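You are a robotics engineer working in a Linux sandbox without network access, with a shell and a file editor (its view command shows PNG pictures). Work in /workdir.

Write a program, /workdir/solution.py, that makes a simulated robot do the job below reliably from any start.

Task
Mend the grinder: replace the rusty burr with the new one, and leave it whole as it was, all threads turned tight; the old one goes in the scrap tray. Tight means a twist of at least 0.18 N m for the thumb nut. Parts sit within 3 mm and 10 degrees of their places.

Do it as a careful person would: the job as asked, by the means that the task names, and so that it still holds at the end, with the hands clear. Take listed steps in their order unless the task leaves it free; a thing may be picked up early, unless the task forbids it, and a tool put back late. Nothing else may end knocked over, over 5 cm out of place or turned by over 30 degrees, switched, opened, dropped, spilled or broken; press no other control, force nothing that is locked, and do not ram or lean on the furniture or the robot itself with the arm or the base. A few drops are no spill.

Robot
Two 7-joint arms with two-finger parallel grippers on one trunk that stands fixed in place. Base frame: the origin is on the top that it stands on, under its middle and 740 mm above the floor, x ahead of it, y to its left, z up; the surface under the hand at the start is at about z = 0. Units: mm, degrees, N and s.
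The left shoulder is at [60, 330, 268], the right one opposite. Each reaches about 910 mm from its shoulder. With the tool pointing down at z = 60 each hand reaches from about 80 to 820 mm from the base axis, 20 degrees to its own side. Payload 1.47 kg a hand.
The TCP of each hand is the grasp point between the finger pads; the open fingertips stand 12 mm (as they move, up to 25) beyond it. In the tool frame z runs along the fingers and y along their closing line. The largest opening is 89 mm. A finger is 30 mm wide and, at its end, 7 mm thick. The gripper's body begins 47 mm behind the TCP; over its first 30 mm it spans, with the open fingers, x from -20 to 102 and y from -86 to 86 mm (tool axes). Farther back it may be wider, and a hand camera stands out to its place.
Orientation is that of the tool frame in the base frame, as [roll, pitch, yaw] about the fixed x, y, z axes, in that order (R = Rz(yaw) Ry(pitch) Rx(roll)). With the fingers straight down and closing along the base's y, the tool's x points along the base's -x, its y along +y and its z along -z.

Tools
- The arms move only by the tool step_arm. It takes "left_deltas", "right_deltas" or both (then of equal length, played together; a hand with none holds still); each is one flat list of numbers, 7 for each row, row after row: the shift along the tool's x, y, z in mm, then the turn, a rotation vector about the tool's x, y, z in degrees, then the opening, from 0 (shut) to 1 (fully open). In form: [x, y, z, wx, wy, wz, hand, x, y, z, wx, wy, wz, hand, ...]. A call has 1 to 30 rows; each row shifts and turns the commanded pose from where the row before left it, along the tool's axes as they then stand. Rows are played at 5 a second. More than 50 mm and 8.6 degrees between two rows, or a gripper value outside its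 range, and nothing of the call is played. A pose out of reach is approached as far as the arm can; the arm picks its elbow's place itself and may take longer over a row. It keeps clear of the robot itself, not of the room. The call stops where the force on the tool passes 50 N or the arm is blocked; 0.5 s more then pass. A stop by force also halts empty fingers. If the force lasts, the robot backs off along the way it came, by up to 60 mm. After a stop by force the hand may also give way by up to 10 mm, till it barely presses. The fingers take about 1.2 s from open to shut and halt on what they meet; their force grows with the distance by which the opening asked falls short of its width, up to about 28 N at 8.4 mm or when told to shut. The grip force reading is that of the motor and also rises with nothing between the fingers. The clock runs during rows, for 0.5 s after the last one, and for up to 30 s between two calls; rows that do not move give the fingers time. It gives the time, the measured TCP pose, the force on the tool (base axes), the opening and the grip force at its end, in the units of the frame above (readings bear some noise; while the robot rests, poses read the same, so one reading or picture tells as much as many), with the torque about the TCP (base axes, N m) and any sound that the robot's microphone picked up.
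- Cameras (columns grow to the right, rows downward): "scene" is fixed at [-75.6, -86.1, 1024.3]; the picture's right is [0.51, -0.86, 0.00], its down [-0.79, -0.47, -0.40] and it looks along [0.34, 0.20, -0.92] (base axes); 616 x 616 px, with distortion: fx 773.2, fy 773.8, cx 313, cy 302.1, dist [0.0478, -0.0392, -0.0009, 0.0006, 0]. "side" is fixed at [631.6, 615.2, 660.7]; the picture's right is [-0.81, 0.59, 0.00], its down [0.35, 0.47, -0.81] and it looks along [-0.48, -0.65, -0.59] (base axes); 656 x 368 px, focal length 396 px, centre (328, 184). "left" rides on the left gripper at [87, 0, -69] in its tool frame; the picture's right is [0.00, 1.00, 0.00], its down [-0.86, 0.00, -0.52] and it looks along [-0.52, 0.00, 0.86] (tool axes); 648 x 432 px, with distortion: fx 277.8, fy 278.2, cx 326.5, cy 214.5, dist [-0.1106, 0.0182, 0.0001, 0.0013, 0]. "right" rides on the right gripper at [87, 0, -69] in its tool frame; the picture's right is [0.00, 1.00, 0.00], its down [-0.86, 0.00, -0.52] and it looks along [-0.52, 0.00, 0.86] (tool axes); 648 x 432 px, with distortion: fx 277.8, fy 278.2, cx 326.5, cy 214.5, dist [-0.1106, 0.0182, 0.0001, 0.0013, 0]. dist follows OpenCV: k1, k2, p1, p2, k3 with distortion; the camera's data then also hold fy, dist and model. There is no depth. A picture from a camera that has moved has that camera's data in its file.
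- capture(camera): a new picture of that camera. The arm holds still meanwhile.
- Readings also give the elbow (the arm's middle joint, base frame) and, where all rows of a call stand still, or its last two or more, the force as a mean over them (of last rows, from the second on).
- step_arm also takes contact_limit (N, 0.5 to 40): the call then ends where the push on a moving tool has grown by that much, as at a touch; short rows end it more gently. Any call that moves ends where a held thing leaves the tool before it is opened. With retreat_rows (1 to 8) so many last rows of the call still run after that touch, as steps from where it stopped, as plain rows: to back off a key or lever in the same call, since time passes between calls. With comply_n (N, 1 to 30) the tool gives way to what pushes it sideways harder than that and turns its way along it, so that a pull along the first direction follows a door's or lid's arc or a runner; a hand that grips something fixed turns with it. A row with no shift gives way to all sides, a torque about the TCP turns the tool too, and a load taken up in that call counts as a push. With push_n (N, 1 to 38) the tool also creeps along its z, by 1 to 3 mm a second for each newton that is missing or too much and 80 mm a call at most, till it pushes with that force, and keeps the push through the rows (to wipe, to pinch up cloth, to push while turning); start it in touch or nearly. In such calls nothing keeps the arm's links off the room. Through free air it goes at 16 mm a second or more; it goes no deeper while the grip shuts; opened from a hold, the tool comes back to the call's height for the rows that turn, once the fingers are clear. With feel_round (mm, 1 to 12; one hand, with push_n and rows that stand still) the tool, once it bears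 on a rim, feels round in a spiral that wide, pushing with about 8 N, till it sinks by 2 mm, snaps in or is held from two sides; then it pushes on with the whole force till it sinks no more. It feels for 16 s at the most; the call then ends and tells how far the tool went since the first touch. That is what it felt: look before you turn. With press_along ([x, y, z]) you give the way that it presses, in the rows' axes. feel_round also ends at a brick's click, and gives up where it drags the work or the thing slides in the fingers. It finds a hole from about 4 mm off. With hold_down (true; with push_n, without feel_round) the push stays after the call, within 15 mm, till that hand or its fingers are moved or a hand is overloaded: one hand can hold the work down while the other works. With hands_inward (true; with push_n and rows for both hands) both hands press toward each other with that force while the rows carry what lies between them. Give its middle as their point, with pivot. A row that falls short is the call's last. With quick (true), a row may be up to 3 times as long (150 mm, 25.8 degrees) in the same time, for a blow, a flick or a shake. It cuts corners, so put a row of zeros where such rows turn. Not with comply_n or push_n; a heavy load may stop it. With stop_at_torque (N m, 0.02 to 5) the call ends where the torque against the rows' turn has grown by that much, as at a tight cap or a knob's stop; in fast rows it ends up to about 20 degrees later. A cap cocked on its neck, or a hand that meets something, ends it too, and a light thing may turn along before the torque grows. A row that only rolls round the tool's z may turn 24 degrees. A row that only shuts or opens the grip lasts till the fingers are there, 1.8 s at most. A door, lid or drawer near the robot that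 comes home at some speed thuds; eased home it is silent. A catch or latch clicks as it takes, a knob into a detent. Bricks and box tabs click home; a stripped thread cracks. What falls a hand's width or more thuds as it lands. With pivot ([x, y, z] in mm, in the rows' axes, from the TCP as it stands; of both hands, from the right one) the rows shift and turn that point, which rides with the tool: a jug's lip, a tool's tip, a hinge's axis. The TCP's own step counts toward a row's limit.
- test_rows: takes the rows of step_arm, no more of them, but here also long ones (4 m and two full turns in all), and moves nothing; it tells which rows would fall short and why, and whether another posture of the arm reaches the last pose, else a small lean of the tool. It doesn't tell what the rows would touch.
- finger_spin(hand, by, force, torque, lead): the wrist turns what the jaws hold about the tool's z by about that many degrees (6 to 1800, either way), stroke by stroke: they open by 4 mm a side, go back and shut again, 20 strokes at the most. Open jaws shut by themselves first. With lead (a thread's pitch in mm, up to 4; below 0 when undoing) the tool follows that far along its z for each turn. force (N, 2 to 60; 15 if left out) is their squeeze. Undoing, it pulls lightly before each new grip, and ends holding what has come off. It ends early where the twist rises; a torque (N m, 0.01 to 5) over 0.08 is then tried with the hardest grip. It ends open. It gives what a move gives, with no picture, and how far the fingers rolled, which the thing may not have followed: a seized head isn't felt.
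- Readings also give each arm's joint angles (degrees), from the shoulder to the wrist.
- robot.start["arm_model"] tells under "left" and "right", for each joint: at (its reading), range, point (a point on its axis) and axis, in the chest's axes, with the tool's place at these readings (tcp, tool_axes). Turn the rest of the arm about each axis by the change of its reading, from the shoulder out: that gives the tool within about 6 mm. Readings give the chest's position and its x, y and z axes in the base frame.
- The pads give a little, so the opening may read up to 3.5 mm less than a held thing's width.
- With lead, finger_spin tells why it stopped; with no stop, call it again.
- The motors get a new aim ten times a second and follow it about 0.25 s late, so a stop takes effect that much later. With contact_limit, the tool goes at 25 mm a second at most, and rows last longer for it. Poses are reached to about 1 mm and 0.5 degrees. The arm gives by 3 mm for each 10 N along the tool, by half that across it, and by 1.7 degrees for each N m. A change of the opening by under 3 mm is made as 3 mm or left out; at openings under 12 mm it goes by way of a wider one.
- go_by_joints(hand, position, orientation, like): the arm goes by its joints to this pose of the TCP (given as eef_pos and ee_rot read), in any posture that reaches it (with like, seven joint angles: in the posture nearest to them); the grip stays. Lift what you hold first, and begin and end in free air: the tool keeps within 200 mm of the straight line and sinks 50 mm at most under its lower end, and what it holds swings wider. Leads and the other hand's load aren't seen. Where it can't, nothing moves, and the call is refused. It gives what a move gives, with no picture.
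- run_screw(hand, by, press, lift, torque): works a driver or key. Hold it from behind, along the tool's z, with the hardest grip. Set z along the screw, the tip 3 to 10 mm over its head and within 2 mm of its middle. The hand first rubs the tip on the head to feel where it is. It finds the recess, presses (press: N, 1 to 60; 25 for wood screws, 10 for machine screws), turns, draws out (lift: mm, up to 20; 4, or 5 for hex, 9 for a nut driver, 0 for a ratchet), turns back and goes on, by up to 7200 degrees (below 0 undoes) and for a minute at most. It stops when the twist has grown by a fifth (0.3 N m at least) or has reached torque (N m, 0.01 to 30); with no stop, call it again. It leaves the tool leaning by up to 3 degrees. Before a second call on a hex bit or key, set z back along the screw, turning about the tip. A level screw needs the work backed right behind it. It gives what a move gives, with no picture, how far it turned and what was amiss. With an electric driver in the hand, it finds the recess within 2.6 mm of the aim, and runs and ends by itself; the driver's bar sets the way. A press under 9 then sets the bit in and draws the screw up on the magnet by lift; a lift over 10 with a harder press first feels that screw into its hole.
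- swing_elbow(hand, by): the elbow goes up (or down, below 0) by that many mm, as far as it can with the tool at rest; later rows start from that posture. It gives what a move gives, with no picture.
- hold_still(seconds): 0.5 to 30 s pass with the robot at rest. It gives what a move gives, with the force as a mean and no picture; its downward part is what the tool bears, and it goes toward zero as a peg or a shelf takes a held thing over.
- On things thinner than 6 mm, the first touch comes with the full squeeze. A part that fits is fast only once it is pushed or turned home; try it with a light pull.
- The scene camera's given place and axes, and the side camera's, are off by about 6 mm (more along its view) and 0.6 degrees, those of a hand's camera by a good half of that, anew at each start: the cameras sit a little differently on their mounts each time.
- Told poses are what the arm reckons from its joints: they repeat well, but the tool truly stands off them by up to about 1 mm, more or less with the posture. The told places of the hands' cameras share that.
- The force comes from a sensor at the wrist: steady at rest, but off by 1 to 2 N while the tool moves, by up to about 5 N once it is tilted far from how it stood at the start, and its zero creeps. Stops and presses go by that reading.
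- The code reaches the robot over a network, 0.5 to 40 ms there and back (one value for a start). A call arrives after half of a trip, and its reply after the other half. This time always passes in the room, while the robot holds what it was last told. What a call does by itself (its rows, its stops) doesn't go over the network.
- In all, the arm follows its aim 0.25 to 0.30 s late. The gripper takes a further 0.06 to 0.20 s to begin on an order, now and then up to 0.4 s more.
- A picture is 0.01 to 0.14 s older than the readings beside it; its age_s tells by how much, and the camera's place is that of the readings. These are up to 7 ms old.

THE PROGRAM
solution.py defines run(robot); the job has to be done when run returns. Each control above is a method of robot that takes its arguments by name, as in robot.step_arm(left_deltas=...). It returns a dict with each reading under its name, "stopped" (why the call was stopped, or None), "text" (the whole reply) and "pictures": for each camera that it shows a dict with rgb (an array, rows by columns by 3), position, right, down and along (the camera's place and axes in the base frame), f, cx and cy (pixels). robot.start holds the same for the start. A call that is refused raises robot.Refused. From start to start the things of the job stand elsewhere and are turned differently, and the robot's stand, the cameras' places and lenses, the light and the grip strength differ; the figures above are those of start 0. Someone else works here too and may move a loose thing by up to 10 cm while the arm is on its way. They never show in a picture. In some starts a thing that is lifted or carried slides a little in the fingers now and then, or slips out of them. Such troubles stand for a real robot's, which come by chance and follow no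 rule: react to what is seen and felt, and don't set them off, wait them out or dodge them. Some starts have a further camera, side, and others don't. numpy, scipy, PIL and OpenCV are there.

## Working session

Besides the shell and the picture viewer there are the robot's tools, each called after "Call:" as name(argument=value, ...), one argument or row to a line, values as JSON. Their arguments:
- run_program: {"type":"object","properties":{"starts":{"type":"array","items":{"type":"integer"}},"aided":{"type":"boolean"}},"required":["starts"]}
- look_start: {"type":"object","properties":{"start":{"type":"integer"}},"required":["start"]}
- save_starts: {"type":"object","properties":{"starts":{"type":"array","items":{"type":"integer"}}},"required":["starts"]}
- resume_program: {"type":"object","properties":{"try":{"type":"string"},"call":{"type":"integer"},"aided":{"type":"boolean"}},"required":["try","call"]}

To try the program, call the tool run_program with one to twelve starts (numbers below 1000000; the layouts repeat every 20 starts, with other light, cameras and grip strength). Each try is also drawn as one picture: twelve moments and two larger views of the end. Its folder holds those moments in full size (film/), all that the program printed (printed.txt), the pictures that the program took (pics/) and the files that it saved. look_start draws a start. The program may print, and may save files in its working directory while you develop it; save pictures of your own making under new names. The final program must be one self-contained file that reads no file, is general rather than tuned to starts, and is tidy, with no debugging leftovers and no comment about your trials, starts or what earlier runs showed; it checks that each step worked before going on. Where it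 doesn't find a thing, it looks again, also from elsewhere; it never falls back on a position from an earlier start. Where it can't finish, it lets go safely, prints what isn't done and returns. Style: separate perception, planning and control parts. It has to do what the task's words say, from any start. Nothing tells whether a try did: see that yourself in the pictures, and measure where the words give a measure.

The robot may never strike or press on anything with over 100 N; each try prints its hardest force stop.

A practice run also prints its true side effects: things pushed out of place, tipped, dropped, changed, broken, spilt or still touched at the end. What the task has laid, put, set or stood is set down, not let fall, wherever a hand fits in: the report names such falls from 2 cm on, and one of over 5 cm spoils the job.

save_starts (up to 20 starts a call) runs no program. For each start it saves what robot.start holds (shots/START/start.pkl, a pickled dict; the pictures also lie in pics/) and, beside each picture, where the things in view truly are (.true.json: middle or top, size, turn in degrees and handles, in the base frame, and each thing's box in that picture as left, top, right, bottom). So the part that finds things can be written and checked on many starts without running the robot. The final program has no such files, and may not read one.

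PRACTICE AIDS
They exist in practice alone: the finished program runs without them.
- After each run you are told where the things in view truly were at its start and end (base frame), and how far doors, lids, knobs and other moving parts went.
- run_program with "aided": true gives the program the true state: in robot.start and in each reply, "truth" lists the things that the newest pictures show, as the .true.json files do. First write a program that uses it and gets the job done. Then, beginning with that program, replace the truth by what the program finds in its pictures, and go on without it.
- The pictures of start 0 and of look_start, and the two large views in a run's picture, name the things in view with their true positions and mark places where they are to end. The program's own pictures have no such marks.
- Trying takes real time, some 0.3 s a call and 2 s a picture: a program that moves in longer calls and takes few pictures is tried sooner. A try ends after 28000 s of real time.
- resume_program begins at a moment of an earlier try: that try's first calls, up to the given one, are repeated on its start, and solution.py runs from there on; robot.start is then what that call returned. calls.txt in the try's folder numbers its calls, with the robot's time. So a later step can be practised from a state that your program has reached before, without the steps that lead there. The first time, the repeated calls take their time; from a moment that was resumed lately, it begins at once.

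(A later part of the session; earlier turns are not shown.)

```bash
cd /workdir; cat src/n1.py
```

```text
# ---------------------------------------------------------------------------- planning

DOWN = np.diag([-1.0, 1.0, -1.0])
REACH = (180, 700)  # from the shoulder
MAX_TWIST, MAX_LEAN = 160, 60
STANDOFF = 45  # how far before a grasp the hand stops to look


class Verdict(Enum):
    FREE = 'the arm can follow the path'
    OTHER_WAY = 'it cannot, but may get to its end by another'
    BARRED = 'it cannot be at its end'


def pointing_down(at, yaw):
    return frame(at, turn(UP, yaw) @ DOWN)


def swing(start, end):
    """The rotation vector that takes one direction to another by the shortest way."""
    return unit(np.cross(start, end)) * math.degrees(math.acos(np.clip(start @ end, -1, 1)))


def yaw_of(tool):
    return bearing(turn(swing(tool[:3, 2], -UP), 1.0) @ -tool[:3, 0])


def lean_of(tool):
    return 180 - tilt_of(tool)


def backed(tool, distance=STANDOFF):
    return tool @ frame(-distance * UP)


def between(start, end, shift=45.0, angle=8.0):
    """Poses along the straight way after start, in steps no longer than these."""
    motion = end[:3, 3] - start[:3, 3]
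    rotation = Rotation.from_matrix(start[:3, :3].T @ end[:3, :3]).as_rotvec(degrees=True)
    count = math.ceil(max(norm(motion) / shift, norm(rotation) / angle, 1))
    return [frame(start[:3, 3] + motion * k / count, start[:3, :3] @ turn(rotation, k / count)) for k in range(1, count + 1)]


class Terrain:
    """The heights of everything on the table but one part, widened by a margin."""

    CELL = 2.5

    def __init__(self, world, margin, but=None, least=0):
        self.heights = np.maximum(swell(world.heights(self.CELL, but), margin / self.CELL), least)

    def rise(self, poses, points):
        """How far each pose has to be raised for its points to be clear; below 0 if they are so."""
        poses = np.float32(poses)
        placed = np.float32(points) @ poses[:, :3, :3].transpose(0, 2, 1) + poses[:, None, :3, 3]
        return (self.heights[World.index(placed, self.CELL, self.heights.shape)] - placed[..., 2]).max(1)


class Stance:
    """Tool poses as one arm sees them: radius and bearing from its shoulder, twist of the wrist, and lean."""

    def __init__(self, shoulder):
        self.shoulder = np.array([shoulder[0], shoulder[1], 0.0])
        self.side = 1 if shoulder[1] > 0 else -1

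    def strain(self, tool):
        """How far the wrist is from the twist round which it has the most room: its camera away from the other arm."""
        return abs(self.twist(tool) - 60 * self.side)

    def aloft(self, radius, inward, twist=0):
        """A pose high over the table, at an angle inward from straight ahead of the shoulder."""
        return self.twisted(self.shoulder + radius * heading(-self.side * inward) + 400 * UP, twist)

    def crowding(self, tool):
        """By how much the hand, its wrist or its camera come too near the other arm's column or the mast."""
        points, radii = apply(tool, np.array([(0, 0, -60), (0, 0, -240), (95, 0, -70)])), np.array([60, 60, 25])
        posts = (self.shoulder * (1, -1, 1), 100), (0 * UP, 50)
        return max(0, *((radii + radius - norm((points - post)[:, :2], axis=1)).max() for post, radius in posts))

    def radius(self, point):
        return norm((point - self.shoulder)[..., :2], axis=-1)

    def twist(self, tool):
        return wrap(yaw_of(tool) - bearing(tool[:3, 3] - self.shoulder) - 180)

    def twisted(self, at, twist):
        return pointing_down(at, twist + bearing(at - self.shoulder) + 180)

    def within(self, tool):
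        return REACH[0] <= self.radius(backed(tool, 125)[:3, 3]) <= REACH[1] and abs(self.twist(tool)) <= MAX_TWIST

    def encode(self, tool):
        at = tool[:3, 3]
        return np.array([self.radius(at), bearing(at - self.shoulder), self.twist(tool), *swing(-UP, tool[:3, 2])[:2]])

    def decode(self, code):
        tool = self.twisted(self.shoulder + code[0] * heading(code[1]), code[2])
        return frame(tool[:3, 3], turn([*code[3:], 0], 1.0) @ tool[:3, :3])

    def tracks(self, start, goal):
        """Level ways from start to goal that turn the tool on the way, first, last, or in mid reach."""
        a, b = self.encode(start), self.encode(goal)
        middle = [440, 0.4 * (a[1] + b[1])]
        for stops in ([], [[*a[:2], *b[2:]]], [[*b[:2], *a[2:]]], [[*middle, a[2], 0, 0], [*middle, b[2], 0, 0]]):
            codes, track = np.array([a, *stops, b]), [self.decode(a)]
            for p, q in zip(codes, codes[1:]):
                count = 1 + int(max(gap(self.decode(p), self.decode(q)) / 36, norm([(q - p)[1:3].sum(), *(q - p)[3:]]) / 7.8))
                track += [self.decode(p + (q - p) * k / count) for k in range(1, count + 1)]
            yield track

    def routes(self, start, goal, points, terrain, low):
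        """Ways over the terrain: as low as is safe, or else level with the higher end."""
        ends = start[2, 3], goal[2, 3]
        for track in self.tracks(start, goal):
            need = ndimage.maximum_filter1d(terrain.rise(track, points), 3) + (12 if low else 25)
            need = np.maximum(need, min(ends) if low else max(ends))
            need[[0, -1]] = np.maximum(need[[0, -1]], ends)
            heights = np.minimum(np.maximum.accumulate(need), np.maximum.accumulate(need[::-1])[::-1])
            if gap(start, goal) < 8 and len(track) < 3:
                stops = [start, goal]
            else:
                stops = [start] + [shifted(pose, z * UP) for pose, z in zip(track, heights)] + [goal]
            yield [pose for a, b in zip(stops, stops[1:]) if abs(a - b).max() > 1e-3 for pose in between(a, b, angle=8.4)]


@dataclass
class Grasp:
    hold: np.ndarray  # the tool in the part's frame
    width: float
    slack: float = 17  # by how much the fingers open wider than that
    attitude: np.ndarray = None  # only of a rough grasp, in which the part may turn: its upward direction when taken

    @property
    def rough(self):
        return self.attitude is not None

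    @property
    def opening(self):
        return round(self.width + self.slack)

    def load(self, part):
        """Points all over the hand and the part in it, in the tool frame."""
        return np.vstack([hand_points(self.opening), apply(inv(self.hold), part.shape.skin[:300])])


def working_grasps(part):
    step = {0: 45, 90: 90, 360: 180}[part.period]
    return [Grasp(pointing_down(part.grip * UP, yaw), part.width) for yaw in range(0, 360, step)]


@lru_cache(maxsize=None)
def leaning_grasps(part):
    """Grasps across the part's necks and ends from all sides, except where the hand would meet the part elsewhere."""
    yaws, grasps = range(0, 360, 15), []
    holds = [(frame(middle, turn(UP, yaw) @ turn(LEFT, pitch) @ DOWN), width)
             for (middle, width), yaw, pitch in product(part.necks, yaws, range(-176, 181, 8))]
    holds += [(frame(axes=turn(UP, yaw)) @ frame(middle, turn(LEFT, slant - 90) @ turn(UP, roll)), width)
              for (middle, width, slant), yaw, roll in product(part.ends, yaws, (90, -90))]
    for hold, width in holds:
        hold = backed(hold, FINGERTIP - 7)
        x, y, z = apply(inv(hold), part.shape.skin[:800]).T
        beside = (abs(x) < 16) & (abs(y) > width / 2 + 1.5) & (abs(y) < width / 2 + 32) & (z < FINGERTIP + 1)
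        if not beside.any() and z.min() > -40:
            grasps.append(Grasp(hold, width))
    return grasps


def rough_grasps(part, pose):
    """Grasps at any angle to the part as it lies, for cramped places."""
    points = apply(pose, part.shape.skin[:500])
    middles = [middle for middle, *_ in part.necks] + [part.shape.skin.mean(0), 7 * UP]
    for middle, yaw, lean in product(middles, range(0, 360, 15), (0, 15, -15, 35, -35)):
        tool = backed(frame(apply(pose, np.array(middle)), turn(UP, yaw) @ turn(LEFT, lean) @ DOWN), FINGERTIP - 7)
        x, y, z = apply(inv(tool), points).T
        across = y[(abs(x) < 15) & (z < FINGERTIP)]
        if len(across) > 20 and np.ptp(across) < 70 and z.min() > -40:
            hold = inv(pose) @ tool @ frame(LEFT * (across.min() + across.max()) / 2)
            yield Grasp(hold, round(np.ptp(across)) + 1, attitude=pose[2, :3])


def poise(part, grasp):
    """How the grasp can set the part down: (0, tool) upright or (1, tool) lying, with its middle over the origin."""
    back = -grasp.hold[:3, 2]
    side = unit(back * (1, 1, 0))
    rests = [(0, UP, spare) for spare in np.linspace(0, part.topple, 3)]
    if grasp.rough:
        rests = [(1, grasp.attitude, 0)]
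    elif part is LID:
        rests.append((1, UP, 66))  # from there it still falls flat
    else:
        for roll, pitch in part.rests[:2 if part.period == 360 else 1]:
            up = (turn(LEFT, pitch) @ turn(AHEAD, roll))[2]
            rests += [(1, up if roll else up[2] * UP + norm(up[:2]) * side, spare) for spare in (0, 15)]
    for stage, up, spare in rests:
        towards = swing(up, back)
        up = turn(unit(towards), min(spare, norm(towards))) @ up
        pose = frame(axes=turn(swing(up, UP), 1.0))
        pose[:3, 3] = -apply(pose, part.shape.middle) * (1, 1, 0) - UP * (apply(pose, part.shape.skin[:3000])[:, 2].min() - 0.5)
        tool = pose @ grasp.hold
        hand = apply(tool, hand_points(grasp.opening))
        dip = max(0, np.max(np.where(hand_points(grasp.opening)[:, 2] > -30, 1, 10) - hand[:, 2]))
        if lean_of(tool) <= MAX_LEAN and dip <= 6:
            return stage, shifted(tool, dip * UP)
    return None


def awkwardness(part, grasp, pose, lying=300):
    """The cost of taking the part from this pose by a leaning grasp and setting it down; None if that cannot be done."""
    ending = poise(part, grasp)
    if ending is None:
        return None
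    stage, tool = ending
    leans = lean_of(pose @ grasp.hold), lean_of(tool)
    skew = abs(90 - math.degrees(math.acos(np.clip((pose @ grasp.hold)[2, 1], -1, 1))))
    return max(leans) + sum(leans) / 4 + 2 * skew * (part is not LID) + (lying if stage else 2 * tilt_of(tool @ inv(grasp.hold)))


@dataclass
class Plan:
    grasp: Grasp
    goal: str
    route: list  # to the standoff before the grasp


class Planner:
    """Chooses grasps, places and routes for one arm.

    verdict tells of a path whether the arm can follow it, main is the stance of the arm that does the job,
    and failures are the tool poses of grasps that did not work.
    """

    def __init__(self, world, stance, verdict, main, failures):
        self.world, self.stance, self.verdict, self.main, self.failures = world, stance, verdict, main, failures

    def route(self, start, goal, part=None, grasp=None, before=(), after=()):
        """A path between two tool poses that the arm can follow between two other paths, or None."""
        terrain = Terrain(self.world, 22, but=part, least=LOOSE_HEIGHT)
        points = grasp.load(part) if grasp else hand_points(OPENING)
        for low in (True,) if grasp else (False, True):
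            for path in self.stance.routes(start, goal, points, terrain, low):
                verdict = self.verdict([*before, *path, *after])
                if verdict is not Verdict.OTHER_WAY:
                    return path if verdict is Verdict.FREE else None
        return None

    def way_out(self, part, grasp, start):
        """A short level path that takes the held part from under whatever overhangs it."""
        shifts = sorted(disc(45, 5), key=norm)
        tools = [shifted(start, shift + 4 * UP) for shift in shifts]
        rises = Terrain(self.world, 2.5, but=part).rise(tools, apply(inv(grasp.hold), part.shape.skin[:400]))
        if rises[0] < 20 or rises.min() > 0 or self.world.over_grinder(part, start @ inv(grasp.hold)):
            return []
        return [tools[0], *between(tools[0], tools[np.argmax(rises <= 0)], 5)]

    def viewpoints(self, start, point, height, earlier=()):
        """Tool poses above the point, those first that see it freely and from a new side."""
        outward = unit((point - self.stance.shoulder) * (1, 1, 0))
        radius, grinder = self.stance.radius(point), self.world.poses.get(BODY)
        at = point + height * UP + outward * (np.clip(radius, 260, 640) - radius)
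        tools = [self.stance.twisted(at + shift, twist) for twist in range(-150, 151, 25)
                 for shift in (0 * UP, -70 * outward if radius > 330 else 70 * outward)]
        rises = np.maximum(Terrain(self.world, 15).rise(tools, hand_points(OPENING)) + 20, 0)
        rated = []
        for tool, rise in zip(tools, rises):
            tool = shifted(tool, rise * UP)
            apart = min([100] + [abs(wrap(yaw_of(tool) - yaw_of(other))) for other in earlier])
            hidden = grinder is not None and point[2] < 70 and self.world.grinder().shape.hides(
                apply(inv(grinder), point[None]), apply(inv(grinder) @ tool, np.array([87, 0, -69])))[0]
            turning = abs(self.stance.twist(tool) - self.stance.twist(start))
            cost = turning / 5 - apart + rise / 2 + 200 * hidden + 2 * self.stance.crowding(tool)
            rated.append((cost + 0.6 * norm((tool[:3, 3] - at)[:2]), tool))
        return [tool for _, tool in sorted(rated, key=lambda r: r[0])]

    def free_places(self, part, start, room, headroom):
        """The best places on the table for the part, with their costs."""
        world, grinder, here = self.world, self.world.poses[BODY][:3, 3], self.world.poses[part]
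        places = world.places(grinder, 520, 20)
        cells = World.index(places, 5, room.shape)
        lacks = [abs(stance.radius(places) - 430) - 140 for stance in (self.stance, self.main)]
        lacks += [160 - places[:, 0], 210 - norm(places, axis=1), 100 - headroom[cells], 2 * (45 + part.shape.size / 3 - room[cells])]
        if not world.over_grinder(part, here):
            lacks.append(80 - norm((places - here[:3, 3])[:, :2], axis=1))
        costs = norm(places - grinder, axis=1) + norm((places - start[:3, 3])[:, :2], axis=1) / 4 + 5 * np.maximum(lacks, 0).sum(0)
        return [(costs[k], places[k]) for k in np.argsort(costs)[:120]]

    def regrasp_costs(self, part, grasp, tools):
        """For a part that is set down lying by these tool poses: whether it could not be stood up from there."""
        rest = tools[0] @ inv(grasp.hold)
        rated = [(awkwardness(part, other, rest), other) for other in leaning_grasps(part) if lean_of(rest @ other.hold) <= MAX_LEAN]
        terrain, costs = Terrain(self.world, 15, but=part), np.full(len(tools), 300)
        for _, other in sorted((r for r in rated if r[0] is not None), key=lambda r: r[0])[:2]:
            later = tools @ inv(grasp.hold) @ other.hold
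            easy = [self.main.within(tool) and not self.main.crowding(tool) for tool in later]
            costs[easy & (terrain.rise(later, hand_points(other.opening)) < 5)] = 0
        return costs

    def spots(self, part, grasp, start):
        """Tool poses that set the part down on free table, the best first."""
        stance, (stage, tool), heights = self.stance, poise(part, grasp), self.world.heights(5, but=part)
        room, headroom = (5 * cv2.distanceTransform(np.uint8(heights < level), cv2.DIST_L2, 5) for level in (1, 100))
        options = [(cost, frame(place, turn(UP, yaw)) @ tool)
                   for cost, place in self.free_places(part, start, room, headroom) for yaw in range(0, 360, 30)]
        options = [(cost + 4 * stance.crowding(tool), tool) for cost, tool in options if stance.within(tool)]
        if not options:
            return []
        costs, tools = map(np.array, zip(*options))
        outline = apply(inv(grasp.hold), part.shape.skin[:100]) @ tools[:, :3, :3].transpose(0, 2, 1) + tools[:, None, :3, 3]
        costs += 10 * np.maximum(45 - room[World.index(outline, 5, room.shape)].min(1), 0)
        blocked, cramped = (Terrain(self.world, margin, but=part).rise(tools, grasp.load(part)) > 1 for margin in (10, 30))
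        twists = np.array([stance.twist(tool) for tool in tools])
        costs += 100 * cramped + abs(twists - stance.twist(start)) / 5 + np.maximum(abs(twists) - 110, 0)
        if stage and not grasp.rough:
            costs += self.regrasp_costs(part, grasp, tools)
        return self.varied(tools[k] for k in np.argsort(costs) if not blocked[k])

    @staticmethod
    def varied(tools):
        chosen = []
        for tool in islice(tools, 600):
            if all(gap(tool, other) > 90 or abs(wrap(yaw_of(tool) - yaw_of(other))) > 50 for other in chosen):
                chosen.append(tool)
        return chosen

    def effort(self, tool, start):
        """The cost of bringing the hand from start to this pose: twisting, and nearness to its limits."""
        twist = self.stance.twist(tool)
        return abs(twist - self.stance.twist(start)) / 4 + max(0, abs(twist) - 110) + 4 * self.stance.crowding(tool)

    def tray_spots(self, part, grasp, start):
        tray, tool = self.world.poses[TRAY], poise(part, grasp)[1]
        offsets = np.array(list(product((0, -15, 15, -30, 30), (0, -15, 15), [TRAY_FLOOR])))
        tools = [tray @ frame(offset, turn(UP, yaw)) @ tool for offset in offsets for yaw in range(0, 360, 30)]
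        rises = Terrain(self.world, 8, but=part).rise(tools, grasp.load(part))
        tools = [tool for tool, rise in zip(tools, rises) if rise <= 2 and self.stance.within(tool)]
        return self.varied(sorted(tools, key=lambda tool: gap(tool @ inv(grasp.hold), tray) + self.effort(tool, start) / 2))

    def seats(self, part, grasp, start):
        """Tool poses that seat the part in the grinder; the lid, if it can, as it was."""
        options = []
        for yaw in range(0, 360, part.period or 45):
            tool = self.world.seat(part) @ frame(axes=turn(UP, yaw)) @ grasp.hold
            if self.stance.within(tool):
                cost = self.effort(tool, start) + 100 * (part is LID and yaw != 0) + (part is NUT) * self.stance.strain(tool)
                options.append((cost, tool))
        return [tool for _, tool in sorted(options, key=lambda option: option[0])]

    def delivery(self, part, grasp, goal, start, before=(), tries=8):
        """The path that carries the part to just above its goal, and the tool pose there; or None."""
        targets = {'aside': self.spots, 'tray': self.tray_spots, 'seat': self.seats}[goal](part, grasp, start)
        for target in targets[:tries]:
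            above = shifted(target, UP * (SPINDLE_TIP + 12 - part.seat if goal == 'seat' else LOOSE_HEIGHT + 12))
            path = self.route(start, above, part, grasp, before, [target, backed(target, 80)])
            if path is not None:
                return path, target
        return None

    def clear_grasps(self, part, grasps, shifts):
        """Those grasps that the hand has room for, with a cost for lack of room.

        Where need be they are raised a little off the table, opened less wide or shifted sideways.
        """
        pose = self.world.poses[part]
        tight, roomy = Terrain(self.world, 2.5, but=part), Terrain(self.world, 15, but=part)
        for grasp in grasps:
            if lean_of(pose @ grasp.hold) > MAX_LEAN or not self.stance.within(pose @ grasp.hold):
                continue
            for shift, slack in product(shifts, (grasp.slack, 9)):
                tool, points = pose @ grasp.hold @ frame(shift * AHEAD), hand_points(round(grasp.width + slack))
                rise = tight.rise([backed(tool, distance) for distance in (0, 15, 30, STANDOFF)], points).max()
                rise = max(0, rise + 1.5, tight.rise([tool], points[points[:, 2] < -30])[0] + 8)
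                if rise <= 5:
                    tool = shifted(tool, rise * UP)
                    cost = 60 * (roomy.rise([tool], points)[0] > 0) + 5 * rise + 6 * (abs(shift) + grasp.slack - slack)
                    yield cost, replace(grasp, hold=inv(pose) @ tool, slack=slack)
                    break

    def first_feasible(self, part, options, start, tries):
        """The cheapest of the options (cost, grasp, goal) that the arm can both take and deliver."""
        rated, tried = [], []
        for cost, grasp, goal in options:
            tool = self.world.poses[part] @ grasp.hold
            failed = sum(alike(tool, other, 30, 25) for other in self.failures)
            rated.append((cost + self.effort(tool, start) + 120 * failed, tool, grasp, goal))
        for _, tool, grasp, goal in sorted(rated, key=lambda option: option[0]):
            if len(tried) >= tries or any(alike(tool, other, 30, 14) for other in tried):
                continue
            tried.append(tool)
            route = self.route(start, backed(tool), after=[tool])
            if route is not None and self.delivery(part, grasp, goal, tool, [*route, tool], tries=4):
                return Plan(grasp, goal, route)
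        return None

    def direct_options(self, part, goal):
        """Grasps from straight above, which can take an upright part all the way."""
        pose = self.world.poses[part]
        for cost, grasp in self.clear_grasps(part, working_grasps(part) if tilt_of(pose) < 10 else [], [0]):
            if part is LID and goal == 'seat':
                seated = self.world.seat(part) @ grasp.hold
                cost += 3 * self.effort(seated, seated)
            if part is NUT and self.world.on_spindle(pose):
                cost += self.stance.strain(pose @ grasp.hold)
            yield cost, grasp, goal

    def leaning_options(self, part, goal):
        """All other grasps, which take the part to a better pose on free table, or to the tray."""
        for cost, grasp in self.clear_grasps(part, leaning_grasps(part), (0, 5, -5)):
            awkward = awkwardness(part, grasp, self.world.poses[part], 0 if goal == 'tray' else 300)
            if awkward is not None:
                yield cost + awkward, grasp, 'tray' if goal == 'tray' else 'aside'

    def rough_options(self, part):
        """The last resort: grasps that only get the part out of a cramped place."""
        pose = self.world.poses[part]
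        for cost, grasp in self.clear_grasps(part, rough_grasps(part, pose), (0, 6, -6)):
            if poise(part, grasp):
                yield cost + 2 * grasp.width + lean_of(pose @ grasp.hold), grasp, 'aside'

    def plan(self, part, goal, start):
        return (self.first_feasible(part, self.direct_options(part, goal), start, 8)
                or self.first_feasible(part, self.leaning_options(part, goal), start, 40)
                or self.first_feasible(part, self.rough_options(part), start, 20))
```

```bash
cd /workdir; sed -n 1,330p src/c1.py
```

```text
# ---------------------------------------------------------------------------- control

class Mishap(Exception):
    """A step went wrong in a way that a new attempt may mend."""

    weight = 1  # how much patience it costs


class OutOfReach(Mishap):
    """The arm fell short of a pose without touching anything."""


class Lost(Mishap):
    """A thing is nowhere to be seen."""

    weight = 10


class Blocked(Mishap):
    """Neither hand can get at a thing."""

    weight = 8


class Stuck(Exception):
    """The job cannot be finished."""


class Arm:
    """One arm: keeps track of its commanded pose and turns paths into rows."""

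    def __init__(self, robot, side):
        self.robot, self.side = robot, side
        self.stance = Stance(robot.start['arm_model'][side]['point'][0])
        self.mount, self.calibrated = Mount((3, 3, 6, 0.3, 0.3, 0.3)), False
        self.opening, self.held_width = FULL_OPENING, None
        self.note(robot.start)
        self.aim = self.pose

    def note(self, reply):
        def reading(name):
            return np.array(reply[f'{self.side}_{name}'], float)

        self.pose = frame(reading('eef_pos'), Rotation.from_euler('xyz', reading('ee_rot'), degrees=True).as_matrix())
        self.width, self.force, self.torque = float(reading('grip_width')), reading('wrist_force'), reading('ft_torque')
        self.contorted = max(abs(reading('joint angles')[[0, 2]])) > 115
        return reply

    def rows(self, path):
        rows = []
        for a, b in zip([self.aim, *path], path):
            step = inv(a) @ b
            rows += [*step[:3, 3], *Rotation.from_matrix(step[:3, :3]).as_rotvec(degrees=True), self.opening / FULL_OPENING]
        return {f'{self.side}_deltas': [round(float(value), 4) for value in rows]}

    def verdict(self, path):
        if not path:
            return Verdict.FREE
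        stride = math.ceil(len(path) / 30)
        try:
            text = self.robot.test_rows(**self.rows(path[::-stride][::-1]))['text']
        except self.robot.Refused:
            return Verdict.OTHER_WAY
        if not re.search(r'\(row \d+:', text):
            return Verdict.FREE
        return Verdict.BARRED if 'no clear posture' in text else Verdict.OTHER_WAY

    def reaches(self, path):
        return self.verdict(path) is Verdict.FREE

    def follow(self, path, **limits):
        """Plays the path. Tells whether it ran to its end, rather than to one of the limits asked for."""
        for first in range(0, len(path), 30):
            piece = path[first:first + 30]
            reply = self.note(self.robot.step_arm(**self.rows(piece), **limits))
            why = reply['stopped'] or ('out of reach' if 'out of reach' in reply['text'] else '')
            if "row's line" in why:
                self.aim = shifted(piece[-1], UP * (self.pose[2, 3] - piece[-1][2, 3]))
            else:
                self.aim = self.pose if why or 'push_n' in limits else piece[-1]
            if self.held_width and (self.width < self.held_width - 5 or 'left the tool' in why):
                self.held_width = None
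                raise Mishap('it slipped from the fingers')
            if why and 'asked' not in why and 'push_n' not in limits:
                raise (Mishap if reply['stopped'] else OutOfReach)(f'the arm was stopped ({why})')
            if why:
                return False
        return True

    def line(self, goal, shift=45.0, **limits):
        return self.follow(between(self.aim, goal, shift), **limits)

    def level(self, height, shift=45.0, **limits):
        return self.line(shifted(self.aim, UP * (height - self.aim[2, 3])), shift, **limits)

    def settle(self, goal):
        """Brings the measured pose to the goal, in free air."""
        for _ in range(3):
            if gap(self.pose, goal) < 0.5 and alike(self.pose, goal, 1.6, 0.8):
                break
            self.aim = self.pose
            self.line(goal)
        self.aim = goal

    def roll(self, angle, rise=0.0, step=24.0, **limits):
        """Turns about the tool's z: clockwise from above for angles over 0."""
        count = math.ceil(abs(angle) / step - 1e-6)
        return self.follow([shifted(self.aim @ frame(axes=turn(UP, angle * k / count)), UP * rise * k / count)
                            for k in range(1, count + 1)], **limits)

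    def draw_back(self, distance):
        """Draws the open hand back as far as it can, turning it a little first where that helps."""
        starts = [self.aim @ frame(axes=turn(UP, angle)) for angle in (0, 15, -15, 40, -40)]
        paths = [between(self.aim, start) + between(start, backed(start, distance), 15) for start in starts]
        with suppress(OutOfReach):
            self.follow(next(filter(self.reaches, paths), paths[0]))

    def press(self, force, feel):
        self.follow([self.aim] * 2, push_n=force, feel_round=feel)

    def open(self, opening=OPENING):
        self.held_width = None
        if opening != self.opening:
            self.opening = opening
            self.follow([self.aim])

    def close(self, width, rough=False):
        self.opening = 0
        self.follow([self.aim])
        if not (2 if rough else width - 4.5) < self.width < width + 5:
            raise Mishap(f'the fingers closed to {self.width:.0f} mm instead of {width:.0f}')
        self.held_width = self.width

    def picture(self):
        shot = self.robot.capture(camera=self.side)['pictures'][self.side]
        return Picture(shot, self.mount, self.pose, self.width)

    def go_aside(self, idle):
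        """Goes high up on its own side; an idle arm also turns its shoulder away from the work."""
        goal = self.stance.twisted(np.array([370, 560 * self.stance.side, 400.0]), 0)
        like = [85, -45, -70, 100, -40, 110, 0] if idle else [-36, -10, 0, 100, 0, 100, 0]
        try:
            self.note(self.robot.go_by_joints(hand=self.side, position=goal[:3, 3].tolist(), like=like,
                                              orientation=[180, 0, float(wrap(yaw_of(goal) + 180))]))
        except self.robot.Refused:
            return False
        self.aim = goal if gap(self.pose, goal) < 5 else self.pose
        return gap(self.pose, goal) < 30


class Job:
    TIGHT = 0.3  # N m, with a margin for the torque sensor
    SURE = 0.46  # the rating from which several views are believed

    def __init__(self, robot):
        self.arm, self.idle = Arm(robot, 'right'), Arm(robot, 'left')
        self.robot, self.world = robot, World([self.arm.stance.shoulder, self.idle.stance.shoulder, 0 * UP])
        self.main = self.arm  # the other one only fetches what is out of its reach
        self.scene_mount = Mount((6, 6, 10, 0.6, 0.6, 0.6))
        self.held = None  # the part in the fingers and its grasp
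        self.last_seen, self.doubts, self.failures = {}, [], []

    @property
    def planner(self):
        return Planner(self.world, self.arm.stance, self.arm.verdict, self.main.stance, self.failures)

    # ---- looking

    def scene(self):
        return Picture(self.robot.capture(camera='scene')['pictures']['scene'], self.scene_mount)

    def travel(self, goals):
        """Takes the empty hand to the first of the poses that it can reach."""
        for goal in goals:
            path = self.planner.route(self.arm.aim, goal)
            with suppress(OutOfReach):
                if path is not None:
                    return self.arm.follow(path)
        return False

    def look_at(self, point, height, count=1):
        """Pictures of the point from as many sides."""
        pictures, earlier = [], []
        for _ in range(count):
            if self.travel(self.planner.viewpoints(self.arm.aim, point, height, earlier)[:12]):
                earlier.append(self.arm.aim)
                pictures.append(self.arm.picture())
        return pictures

    def survey(self):
        """Pictures of the whole table: from high above several parts of it, and by the scene camera."""
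        stance = self.arm.stance
        for radius, inward, twist in ((430, 50, 0), (560, 72, 0), (430, 50, 120), (430, 20, -120), (380, -10, 0)):
            if self.travel([stance.aloft(radius, inward, twist), stance.aloft(radius, inward, twist / 2)]):
                picture = self.arm.picture()
                self.world.carve(picture)
                yield picture
        yield self.scene()

    def get_ready(self):
        world, arms = self.world, (self.arm, self.idle)
        if not all([arm.go_aside(idle=arm is self.idle) for arm in arms[::-1]]):
            self.idle.go_aside(idle=True)
        self.arm.open()
        scene = self.scene()
        world.carve(scene)
        self.find_grinder(scene)
        if min(arms, key=lambda arm: abs(arm.stance.radius(world.poses[BODY][:3, 3]) - 450)) is not self.arm:
            self.swap_arms()
        self.main = self.arm
        pictures = [scene, *islice(self.survey(), 1), *self.calibrate()]
        fit(world.grinder().shape, world.poses[BODY], [(scene, scene.hidden())], [0.01] * 6, 20, self.scene_mount)
        leaflet = find_leaflet([(picture, picture.hidden(world.things())) for picture in pictures])
        if leaflet is not None:
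            world.poses[LEAFLET] = leaflet
        for part in (TRAY, NEW_BURR):
            rating, pose = world.agreed(part, pictures)
            if rating > self.SURE:
                world.poses[part] = pose
        for picture in pictures[1:]:
            world.carve(picture)

    def find_grinder(self, scene):
        whole = grinder_with(COVER)
        places = grid(np.arange(60, 640, 8), np.arange(-560, 560, 8), [0]).reshape(-1, 3)
        for picture in chain([scene], self.survey()):
            for rating, pose in search(whole, picture, picture.hidden(), places, resting_poses(whole))[:1]:
                if rating > 0.45:
                    self.world.poses[BODY] = pose
                    self.world.poses.update({part: self.world.seat(part) for part in (OLD_BURR, *COVER)})
                    self.world.carve(picture)
                    return
        raise Stuck('the grinder is not to be seen')

    def calibrate(self):
        """Finds the hand camera's true mount, and the grinder's exact pose, from views all round it."""
        world, whole = self.world, self.world.grinder()
        self.arm.calibrated = True
        pictures = self.look_at(world.poses[BODY][:3, 3] + 100 * UP, 150, 4)
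        if len(pictures) < 2:
            raise Mishap('the hand cannot get above the grinder')
        views, pose = [(picture, picture.hidden()) for picture in pictures], world.poses[BODY]
        first = self.arm is self.main
        if first:
            places = disc(56, 4)
            found = [sighting for view in views[:2] for sighting in search(whole, *view, places, [pose])]
            pose = max(found + [(0, pose)], key=lambda s: s[0])[1]
        for start in (10, 3):
            pose = fit(whole.shape, pose, views, np.array([10, 10, 0.01, 0.01, 0.01, 5]) * (1 if first else 0.05), start, self.arm.mount)
        if np.mean([Evidence(*view, 1).judge(whole.shape, pose) for view in views]) < 0.4:
            raise Mishap('the grinder does not look as expected from close by')
        if first:
            world.place_grinder(pose)
        return pictures

    def park(self, idle):
        """Takes the empty hand high up and to its own side, which also brings the arm into a plain posture."""
        arm = self.arm
        arm.open()
        self.travel([arm.stance.aloft(400, 0), arm.stance.aloft(450, 40), shifted(arm.aim, UP * max(0, 400 - arm.aim[2, 3]))])
        return arm.pose[2, 3] > 330 and arm.go_aside(idle)

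    def swap_arms(self):
        if not self.park(idle=True):
            raise Blocked('the arm cannot make way for the other')
        self.arm, self.idle = self.idle, self.arm
        self.arm.go_aside(idle=False)
        self.arm.open()

    def examine(self, part, guess):
        """Looks closely at a guess from several sides. Gives the rating and pose that suit those pictures best."""
        world, middle, best = self.world, apply(guess, part.shape.middle), (0, guess)
        pictures = self.look_at(middle, 70 + part.shape.size / 2, 3)
        for sightings, doubt in ((world.sightings, 0), (world.propped_sightings, 0.05)):
            poses = [pose for picture in pictures for _, pose in sightings(part, picture, middle, 48)[:3]]
            if poses:
                rating, pose = world.reconcile(part, pictures, poses)
                best = max(best, (rating - doubt, pose), key=lambda s: s[0])
            if best[0] > 0.55:
                break
        world.review(pictures, but=part)
        rating, pose = best
        if not part.period and tilt_of(pose) < 10:
            pose = frame(pose[:3, 3], turn(UP, bearing(self.last_seen[part][:, 0])))
        return rating, pose

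    def guesses(self, part, point, close_ups):
        """Poses that the part may have: clear sightings as the pictures are taken, the grinder's top, then faint ones."""
        faint = []
        for picture in chain(close_ups, self.survey()):
            found = self.world.sightings(part, picture, point, 250 if picture in close_ups else 600)[:2]
            yield from (pose for rating, pose in found if rating > 0.45)
            faint += found
        if part.seat:
            yield shifted(self.world.poses[BODY], UP * (125 - part.shape.middle[2]))
        yield from (pose for _, pose in sorted(faint, key=lambda s: -s[0])[:6])

    def finds(self, part):
        """Rated poses of the part: on the spindle if it was lost there, then wherever something is like it."""
        near = self.last_seen.get(part, self.world.poses[BODY])
        point, over_grinder = near[:3, 3] * (1, 1, 0), gap(near, self.world.poses[BODY]) < 60
        close_ups = self.look_at(point + 100 * over_grinder * UP, 260 - 100 * over_grinder)
        for picture in close_ups if over_grinder and part.seat else ():
            rating, pose = self.world.sighting_on_spindle(part, picture)
            yield (rating + 0.04 if rating > 0.42 else min(rating + 0.2, self.SURE)), pose
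        tried = []
        for guess in self.guesses(part, point, close_ups):
            if all(gap(guess, other) > 30 for other in tried):
                tried.append(guess)
                yield self.examine(part, guess)

    def find(self, part):
        """Notes the part's pose. Failing a sure find, the best doubtful one is believed, but only once."""
        best = 0.34, None
        for rating, pose in self.finds(part):
            if rating > self.SURE:
                self.world.poses[part] = pose
                return
            if rating > best[0] and not any(part is other and gap(pose, at) < 10 for other, at in self.doubts):
                best = rating, pose
        if best[1] is None:
            raise Lost('it is not to be seen')
        self.world.poses[part] = best[1]
        self.doubts.append((part, best[1]))

    def forget(self, part, near=None):
        pose = self.world.poses.pop(part, None)
        if near is not None or pose is not None:
```

```bash
cd /workdir; sed -n 331,660p src/c1.py; cat dev/tail.py dev/drop.py
```

```text
            self.last_seen[part] = pose if near is None else near

    # ---- taking and putting

    def pick(self, part, plan):
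        """Looks at the part from the standoff, again if it is still moving, and grasps it."""
        world, arm, grasp = self.world, self.arm, plan.grasp
        arm.follow(plan.route)
        arm.open(grasp.opening)
        if not world.on_spindle(world.poses[part]):
            picture = arm.picture()
            believed, pose = world.poses[part], world.confirm(part, picture)
            world.follow_moves(picture, but=part)
            if pose is None:
                raise Mishap('it is not where it was')
            world.poses[part] = pose
            if gap(pose, believed) > 4 or not same_pose(part, pose, believed, 8, 8) or not alike(pose, believed, 45, 10):
                return False
        tool = world.poses[part] @ grasp.hold
        arm.line(backed(tool, 30))
        arm.settle(backed(tool, 30))
        if not arm.line(tool, 5, contact_limit=6) and norm((arm.pose - tool)[:3, 3]) > 4:
            raise Mishap('the fingers met something')
        arm.close(grasp.width, grasp.rough)
        off = (inv(tool) @ arm.pose)[0, 3]
        self.held = part, replace(grasp, hold=grasp.hold @ frame(off * AHEAD))
        return True

    def held_pose(self):
        return self.arm.pose @ inv(self.held[1].hold)

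    def lift_off_spindle(self):
        rise = SPINDLE_TIP + 12 - self.held_pose()[2, 3]
        if rise > 0 and not self.arm.level(self.arm.aim[2, 3] + rise, 8, contact_limit=20):
            raise Mishap('it catches on the spindle')

    def carry(self, goal):
        part, grasp = self.held
        self.arm.follow(self.planner.way_out(part, grasp, self.arm.aim), contact_limit=10)
        delivery = self.planner.delivery(part, grasp, goal, self.arm.aim)
        if delivery is None:
            raise Mishap('there is no way to its place')
        self.arm.follow(delivery[0])
        return delivery[1]

    def let_go(self, target, retreat=STANDOFF):
        part, grasp = self.held
        self.arm.open(grasp.opening)
        self.held, self.world.poses[part] = None, target @ inv(grasp.hold)
        self.arm.draw_back(retreat)
        self.arm.open()

    def lower(self, goal):
        """Carries the held part to its goal and lowers it till it touches down. Gives the tool's pose there."""
        (part, grasp), arm, world = self.held, self.arm, self.world
        for _ in range(5):
            target = self.carry(goal)
            world.poses[part] = self.held_pose()
            if world.follow_moves(arm.picture(), but=part):
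                continue
            if arm.level(target[2, 3] + 14, 15, contact_limit=5):
                arm.level(target[2, 3] - 8, 2.5, contact_limit=3)
                return target
            if grasp.rough:
                return target
            if goal == 'aside':
                world.block(world.poses[part][:3, 3])
            arm.level(target[2, 3] + LOOSE_HEIGHT)
        raise Mishap('its place is not free')

    def set_down(self, goal):
        part, world = self.held[0], self.world
        self.let_go(self.lower(goal))
        world.poses[part] = settled(part, world.poses[part], TRAY_FLOOR * (goal == 'tray'))
        picture = self.arm.picture()
        pose = world.confirm(part, picture)
        if pose is None or not same_pose(part, pose, world.poses[part], 15, 25):
            raise Mishap('it did not stay where it was set down')
        world.poses[part] = pose
        world.follow_moves(picture, but=part)

    def insert(self):
        """Lowers the held part over the spindle, feeling for the way where it catches."""
        (part, grasp), arm = self.held, self.arm
        target = self.carry('seat')
        arm.settle(arm.aim)
        for attempt in range(5):
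            arm.level(target[2, 3] - 6, 4, contact_limit=5)
            if arm.pose[2, 3] < target[2, 3] + 5.5:
                break
            if attempt % 2 and part.period:
                arm.follow([arm.aim @ frame(axes=turn(UP, a)) for a in (4, 8, 12, 4, -4, -8, -12, -4, 0)], push_n=4)
            else:
                arm.press(5, 3 + attempt / 2)
        else:
            self.lift_off_spindle()
            self.set_down('aside')
            raise Mishap('it did not go home')
        self.let_go(target, 250 - target[2, 3])
        self.world.poses[part] = self.world.seat(part)
        if part in COVER:
            rating, pose = self.world.sighting_on_spindle(part, arm.picture())
            if rating < 0.33 or pose[2, 3] > part.seat + 7:
                raise Mishap('it does not look seated')

    # ---- the thumb nut

    def stroke(self):
        """The twists between which the hand can turn above the spindle."""
        arm = self.arm
        at, limits = self.world.seat(NUT)[:3, 3] + NUT.grip * UP, []
        now = arm.stance.twist(arm.aim)
        for sign in (-1, 1):
            ends = [t for t in range(150 * sign, round(now), -10 * sign)
                    if arm.reaches([arm.stance.twisted(at, w) for w in np.linspace(now, t + 12 * sign, 24)])][:1]
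            limits.append(ends[0] if ends else now)
        span = (limits[1] - limits[0]) // 45 * 45
        if span < 45:
            raise Stuck('the wrist has no room to turn the nut')
        return limits[0], limits[0] + span

    def turn_to(self, twist):
        """Turns the hand about the spindle, and centres it there."""
        arm = self.arm
        arm.roll(arm.stance.twist(arm.aim) - twist)
        arm.settle(arm.stance.twisted(np.array([*self.world.poses[BODY][:2, 3], arm.aim[2, 3]]), twist))

    def on_thread(self):
        """Pulls lightly at the held nut."""
        height, force = self.arm.aim[2, 3], self.arm.force[2]
        self.arm.level(height + 4)
        caught = self.arm.force[2] < force - 3.5
        if caught:
            self.arm.level(height)
        return caught

    def unscrew(self):
        arm, (low, high) = self.arm, self.stroke()
        for _ in range(int(4000 / (high - low))):
            arm.open(NUT.width + 12)
            self.turn_to(low)
            arm.close(NUT.width)
            arm.roll(low - high, rise=(high - low) / 360 * PITCH)
            if not self.on_thread() and arm.level(arm.aim[2, 3] + 10, 3, contact_limit=7):
                return
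        raise Stuck('the thumb nut does not come off')

    def start_thread(self, low, high):
        """Feels the nut onto the spindle's tip and turns it till the thread has caught."""
        arm = self.arm
        for _ in range(4):
            self.turn_to(high)
            arm.level(SPINDLE_TIP + 4 + NUT.grip, 4, contact_limit=4)
            arm.press(6, 5)
            arm.level(arm.aim[2, 3] - 0.3)
            arm.roll(high - low, rise=(low - high) / 360 * PITCH, stop_at_torque=0.25)
            if self.on_thread():
                return
            arm.level(SPINDLE_TIP + 12 + NUT.grip)
        self.set_down('aside')
        raise Mishap('its thread did not catch')

    def tighten(self, low, zero):
        """One stroke, in small steps wherever the nut resists. Tells whether it is tight."""
        arm, careful = self.arm, 0
        while (room := arm.stance.twist(arm.aim) - low) > 3:
            if careful:
                arm.roll(3)
            elif arm.roll(room, rise=-room / 360 * PITCH, step=12, stop_at_torque=0.15):
                return False
            else:
                careful = 8
            twist = arm.torque[2] - zero
            if twist >= self.TIGHT:
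                return True
            careful = 8 if twist > 0.1 else careful - 1
        return False

    def screw_on(self):
        arm, target = self.arm, self.carry('seat')
        low, high = self.stroke()
        self.start_thread(low, high)
        for _ in range(int(4000 / (high - low))):
            arm.open(NUT.width + 12)
            arm.level(target[2, 3] + 1)
            self.turn_to(high)
            zero = arm.torque[2]
            arm.close(NUT.width)
            if self.tighten(low, zero):
                break
        else:
            self.let_go(target, 60)
            raise Stuck('the thumb nut does not get tight')
        self.let_go(target, 60)
        self.world.poses[NUT] = self.world.seat(NUT)

    # ---- the job

    def arrived(self, part, goal):
        pose = self.world.poses[part]
        return {'aside': not self.world.over_grinder(part, pose), 'tray': self.world.in_tray(part, pose), 'seat': False}[goal]

    def plan(self, part, goal):
        """A plan from where the hand is, or else from the arm's plain posture; None if there is none."""
        plan = None if self.arm.contorted else self.planner.plan(part, goal, self.arm.aim)
        if plan is None:
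            self.park(idle=False)
            plan = self.planner.plan(part, goal, self.arm.aim)
        return plan

    def carry_out(self, part, plan):
        """Tells whether the part was taken to the plan's goal, rather than seen to call for a new plan."""
        if not self.pick(part, plan):
            return False
        if self.world.on_spindle(self.world.poses[part]):
            if part is NUT:
                self.unscrew()
            self.lift_off_spindle()
        if plan.goal != 'seat':
            self.set_down(plan.goal)
        elif part is NUT:
            self.screw_on()
        else:
            self.insert()
        return True

    def attempt(self, part, goal):
        """Takes one step towards getting the part to its goal. Tells whether it is there."""
        for thing in (part, TRAY) if goal == 'tray' else (part,):
            if thing not in self.world.poses:
                self.find(thing)
        if self.arrived(part, goal):
            return True
        helping = self.arm is not self.main
        if not self.arm.calibrated:
            self.calibrate()
        plan = self.plan(part, 'aside' if helping else goal)
        if plan is None:
            self.swap_arms()
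            if helping:
                raise Blocked('neither hand can get at it')
            return False
        self.failures.append(self.world.poses[part] @ plan.grasp.hold)
        done = self.carry_out(part, plan)
        self.failures.pop()
        if done and helping:
            self.swap_arms()
        return done and (plan.goal == 'seat' or self.arrived(part, goal))

    def free_hand(self):
        """Sets down what is still held, opens the fingers and draws them clear."""
        arm = self.arm
        if arm.held_width and not self.world.on_spindle(self.held_pose()):
            with suppress(Mishap):
                self.set_down('aside')
                return
        if arm.held_width:
            with suppress(Mishap):
                arm.level(FINGERTIP, 4, contact_limit=4)
        if self.held:
            self.forget(self.held[0], near=self.held_pose())
        self.held = None
        with suppress(Mishap):
            arm.open(min(FULL_OPENING, arm.opening or round(arm.width) + 12))
            arm.draw_back(STANDOFF)
            arm.open()

    def bring(self, part, goal):
        if self.arm is not self.main:
            self.swap_arms()
        patience = 30
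        while patience > 0:
            try:
                if self.attempt(part, goal):
                    return
                patience -= 1
            except Mishap as mishap:
                if isinstance(mishap, Lost) and goal == 'aside':
                    return  # it is off the grinder, and is sought again when it is needed
                print(f'{part.name}: {mishap}')
                patience -= mishap.weight
                if not self.held and not isinstance(mishap, OutOfReach):
                    self.forget(part)
                self.free_hand()
        raise Stuck(f'the {part.name} cannot be brought to its place')

    def check_tray(self):
        """Makes sure that the rusty burr is still in the tray."""
        for picture in self.look_at(self.world.poses[TRAY][:3, 3], 170):
            self.world.follow_moves(picture, but=None)
            if self.world.confirm(OLD_BURR, picture) is None:
                self.forget(OLD_BURR)
        self.bring(OLD_BURR, 'tray')

    def steps(self):
        return ([(f'take the {part.name} off', part, 'aside') for part in COVER[::-1]]
                + [('put the rusty burr in the scrap tray', OLD_BURR, 'tray')]
                + [(f'fit the {part.name}', part, 'seat') for part in (NEW_BURR, *COVER)])

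    def run(self):
        steps = self.steps()
        try:
            self.get_ready()
            while steps:
                self.bring(*steps[0][1:])
                steps.pop(0)
            self.check_tray()
            print('Done: the new burr is in, the thumb nut is tight and the rusty burr is in the scrap tray.')
        except (Stuck, Mishap, self.robot.Refused) as trouble:
            print(f'Stopped: {trouble}. Not done: {"; ".join(step[0] for step in steps)}.')
        self.withdraw()

    def withdraw(self):
        try:
            self.free_hand()
            self.arm.level(max(330, self.arm.aim[2, 3]))
        except (Mishap, self.robot.Refused) as trouble:
            print(f'The hand could not be drawn clear: {trouble}.')


def run(robot):
    Job(robot).run()


# ======== dev only
import pickle, time, traceback
_log=open('log.txt','w'); _n=[0]; _T={}; _J=[None]
_NAMES={'thumb nut':NUT,'grinder crank':CRANK,'hopper lid':LID,'rusty burr':OLD_BURR,'new burr':NEW_BURR}
def L(*a): print('%6.1f'%_t[0],*a,file=_log,flush=True)
_t=[0.]
def P(p): return '[%.1f %.1f %.1f y%.0f t%.0f]'%(*p[:3,3],bearing(p[:,0]),tilt_of(p))
def Q(p): return '[%.1f %.1f %.1f y%.0f l%.0f]'%(*p[:3,3],yaw_of(p),lean_of(p))
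def _s(v):
    if isinstance(v,np.ndarray): return P(v) if v.shape==(4,4) else str(v.round(1))
    if isinstance(v,Grasp): return ''
    if isinstance(v,Part): return v.name
    if isinstance(v,(float,np.floating)): return '%.2f'%v
    if isinstance(v,Plan): return 'Plan(%s hold%s w%.0f+%.0f%s n%d)'%(v.goal,Q(v.grasp.hold),v.grasp.width,v.grasp.slack,' ROUGH'*v.grasp.rough,len(v.route))
    if isinstance(v,(list,tuple)): return '('+' '.join(_s(x) for x in v[:3])+')'
    if isinstance(v,Picture): return 'pic%d'%getattr(v,'n',-1)
    return str(v)[:60]
def _trace(cls,name):
    f=getattr(cls,name)
    def g(self,*a,**k):
        t0=time.process_time()
        try: r=f(self,*a,**k)
        except Exception as e: L(name,*map(_s,a),'RAISED',repr(e)); raise
        L(name,*map(_s,a),'->',_s(r),'cpu%.1f'%(time.process_time()-t0)); return r
    setattr(cls,name,g)
for _c,_ns in ((World,'sightings sighting_on_spindle reconcile agreed place_grinder follow_moves block'),(Planner,'plan way_out'),(Job,'find examine pick carry lower set_down insert stroke unscrew start_thread tighten on_thread calibrate park swap_arms free_hand check_tray')):
    for _m in _ns.split():
        if hasattr(_c,_m): _trace(_c,_m)
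_judge=Evidence.judge; _lastj=[0]
def _j2(self,*a): _lastj[0]=_judge(self,*a); return _lastj[0]
Evidence.judge=_j2
_conf=World.confirm
def _c2(self,part,pic):
    b=self.poses[part]; r=_conf(self,part,pic); t=[_T.get(n) for n,p in _NAMES.items() if p is part]
    e='' if r is None or not t or not t[0] else 'true-seen %s yaw %s tilt %s'%((np.array(t[0]['centre'])-apply(r,part.shape.middle)).round(1),t[0]['yaw'],t[0]['tilt'])
    L('confirm',part.name,_s(pic),_s(b),'->',_s(r),'%.2f'%_lastj[0],e); return r
World.confirm=_c2
_follow=Arm.follow
def _f2(self,path,**k):
    try: return _follow(self,path,**k)
    finally: L('   f%d'%len(path),k or '',Q(self.pose),'err',(self.pose-path[-1])[:3,3].round(1) if path else '','F',self.force,'Tz',self.torque[2],'w',self.width,'J',np.round(_J[0].robot.last.get(self.side+'_joint angles',[0]))[:3],(_J[0].robot.last.get('stopped') or '')[:70],_J[0].robot.inhand(self))
Arm.follow=_f2
_pinit=Picture.__init__
def _p2(self,shot,mount,tool=None,opening=0):
    _pinit(self,shot,mount,tool,opening); _n[0]+=1; self.n=_n[0]
    if _J[0]: pickle.dump(dict(shot=shot,mount=mount.pose,tool=tool,opening=opening,truth=dict(_T),poses={p.name:v for p,v in _J[0].world.poses.items()},solid=np.packbits(_J[0].world.solid)),open('p%03d.pkl'%_n[0],'wb'))
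    L('picture',_n[0])
Picture.__init__=_p2
class _Robot:
    def __init__(s,r): s.r=r; s.start=r.start; s.Refused=r.Refused; s.last={}; s.tests=0; s.up(r.start)
    def up(s,rep):
        _t[0]=rep.get('t',_t[0])
        for t in rep.get('truth') or []: _T[t['name']]={**_T.get(t['name'],{}),**t}
        if 'heard' in rep.get('text',''): L('HEARD',re.findall('heard.*',rep['text']))
    def inhand(s,arm):
        j=_J[0]
        if not j.held or not _T: return ''
        part,g=j.held; t=[_T.get(n) for n,p in _NAMES.items() if p is part][0]
        return t and 'true-believed %s tilt %s yaw %s'%((np.array(t['centre'])-apply(arm.pose@inv(g.hold),part.shape.middle)).round(1),t['tilt'],t['yaw'])+(' crank %s %s'%(_T['grinder crank']['centre'],_T['grinder crank']['yaw']) if part is NUT else '')
    def __getattr__(s,n):
        def call(**k):
            rep=getattr(s.r,n)(**k); s.up(rep)
            if n=='test_rows':
                s.tests+=1; m=re.search(r'.{0,60}\(row \d+:.{0,110}',rep['text'])
                if m: L('      test:',m.group(0))
            else: s.last=rep
            if n=='go_by_joints': L(n,k['hand'],rep['stopped'])
            return rep
        return call
def run(robot):
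    t0=time.time(); r=_Robot(robot); j=_J[0]=Job(r)
    try: MAIN(j)
    except Exception: L(traceback.format_exc()); print(traceback.format_exc()[-900:])
    print('t %.0f real %.0f cpu %.0f pics %d tests %d'%(_t[0],time.time()-t0,time.process_time(),_n[0],r.tests))
def MAIN(j): j.run()

# ======== dev only: let parts go at random points of their carries
_rng=[None]; _drops={}; _cut=[None]
_carry=Job.carry; _rows=Arm.rows
def _r2(self,path):
    r=_rows(self,path)
    if _cut[0] is not None:
        v=r[self.side+'_deltas']
        for k in range(_cut[0],len(path)): v[7*k+6]=(self.width+12)/FULL_OPENING
    return r
Arm.rows=_r2
def _carry2(self,goal):
    part,grasp=self.held
    if _rng[0] is None: _rng[0]=np.random.default_rng(int(abs(self.robot.start['pictures']['scene']['position'][0])*10)+SEED)
    if _drops.get(part,0)<MAXDROPS and _rng[0].random()<PDROP and not self.world.on_spindle(self.held_pose())&(goal=='seat'):
        d=self.planner.delivery(part,grasp,goal,self.arm.aim)
        if d:
            _drops[part]=_drops.get(part,0)+1; path=d[0]; k=int(_rng[0].integers(0,len(path)))
            if k>24: self.arm.follow(path[:k-24]); path=path[k-24:]; k=24
            path=(path+[path[-1]]*4)[:k+4]; _cut[0]=k; self.arm.held_width=None
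            try: self.arm.follow(path)
            finally: _cut[0]=None; self.arm.opening=round(self.arm.width)
            self.robot.hold_still(seconds=1.0)
            L('DROPPED',part.name,goal,k,'of',len(d[0])); raise Mishap('dropped on purpose')
    return _carry(self,goal)
Job.carry=_carry2
SEED,PDROP,MAXDROPS=0,0.45,2
```

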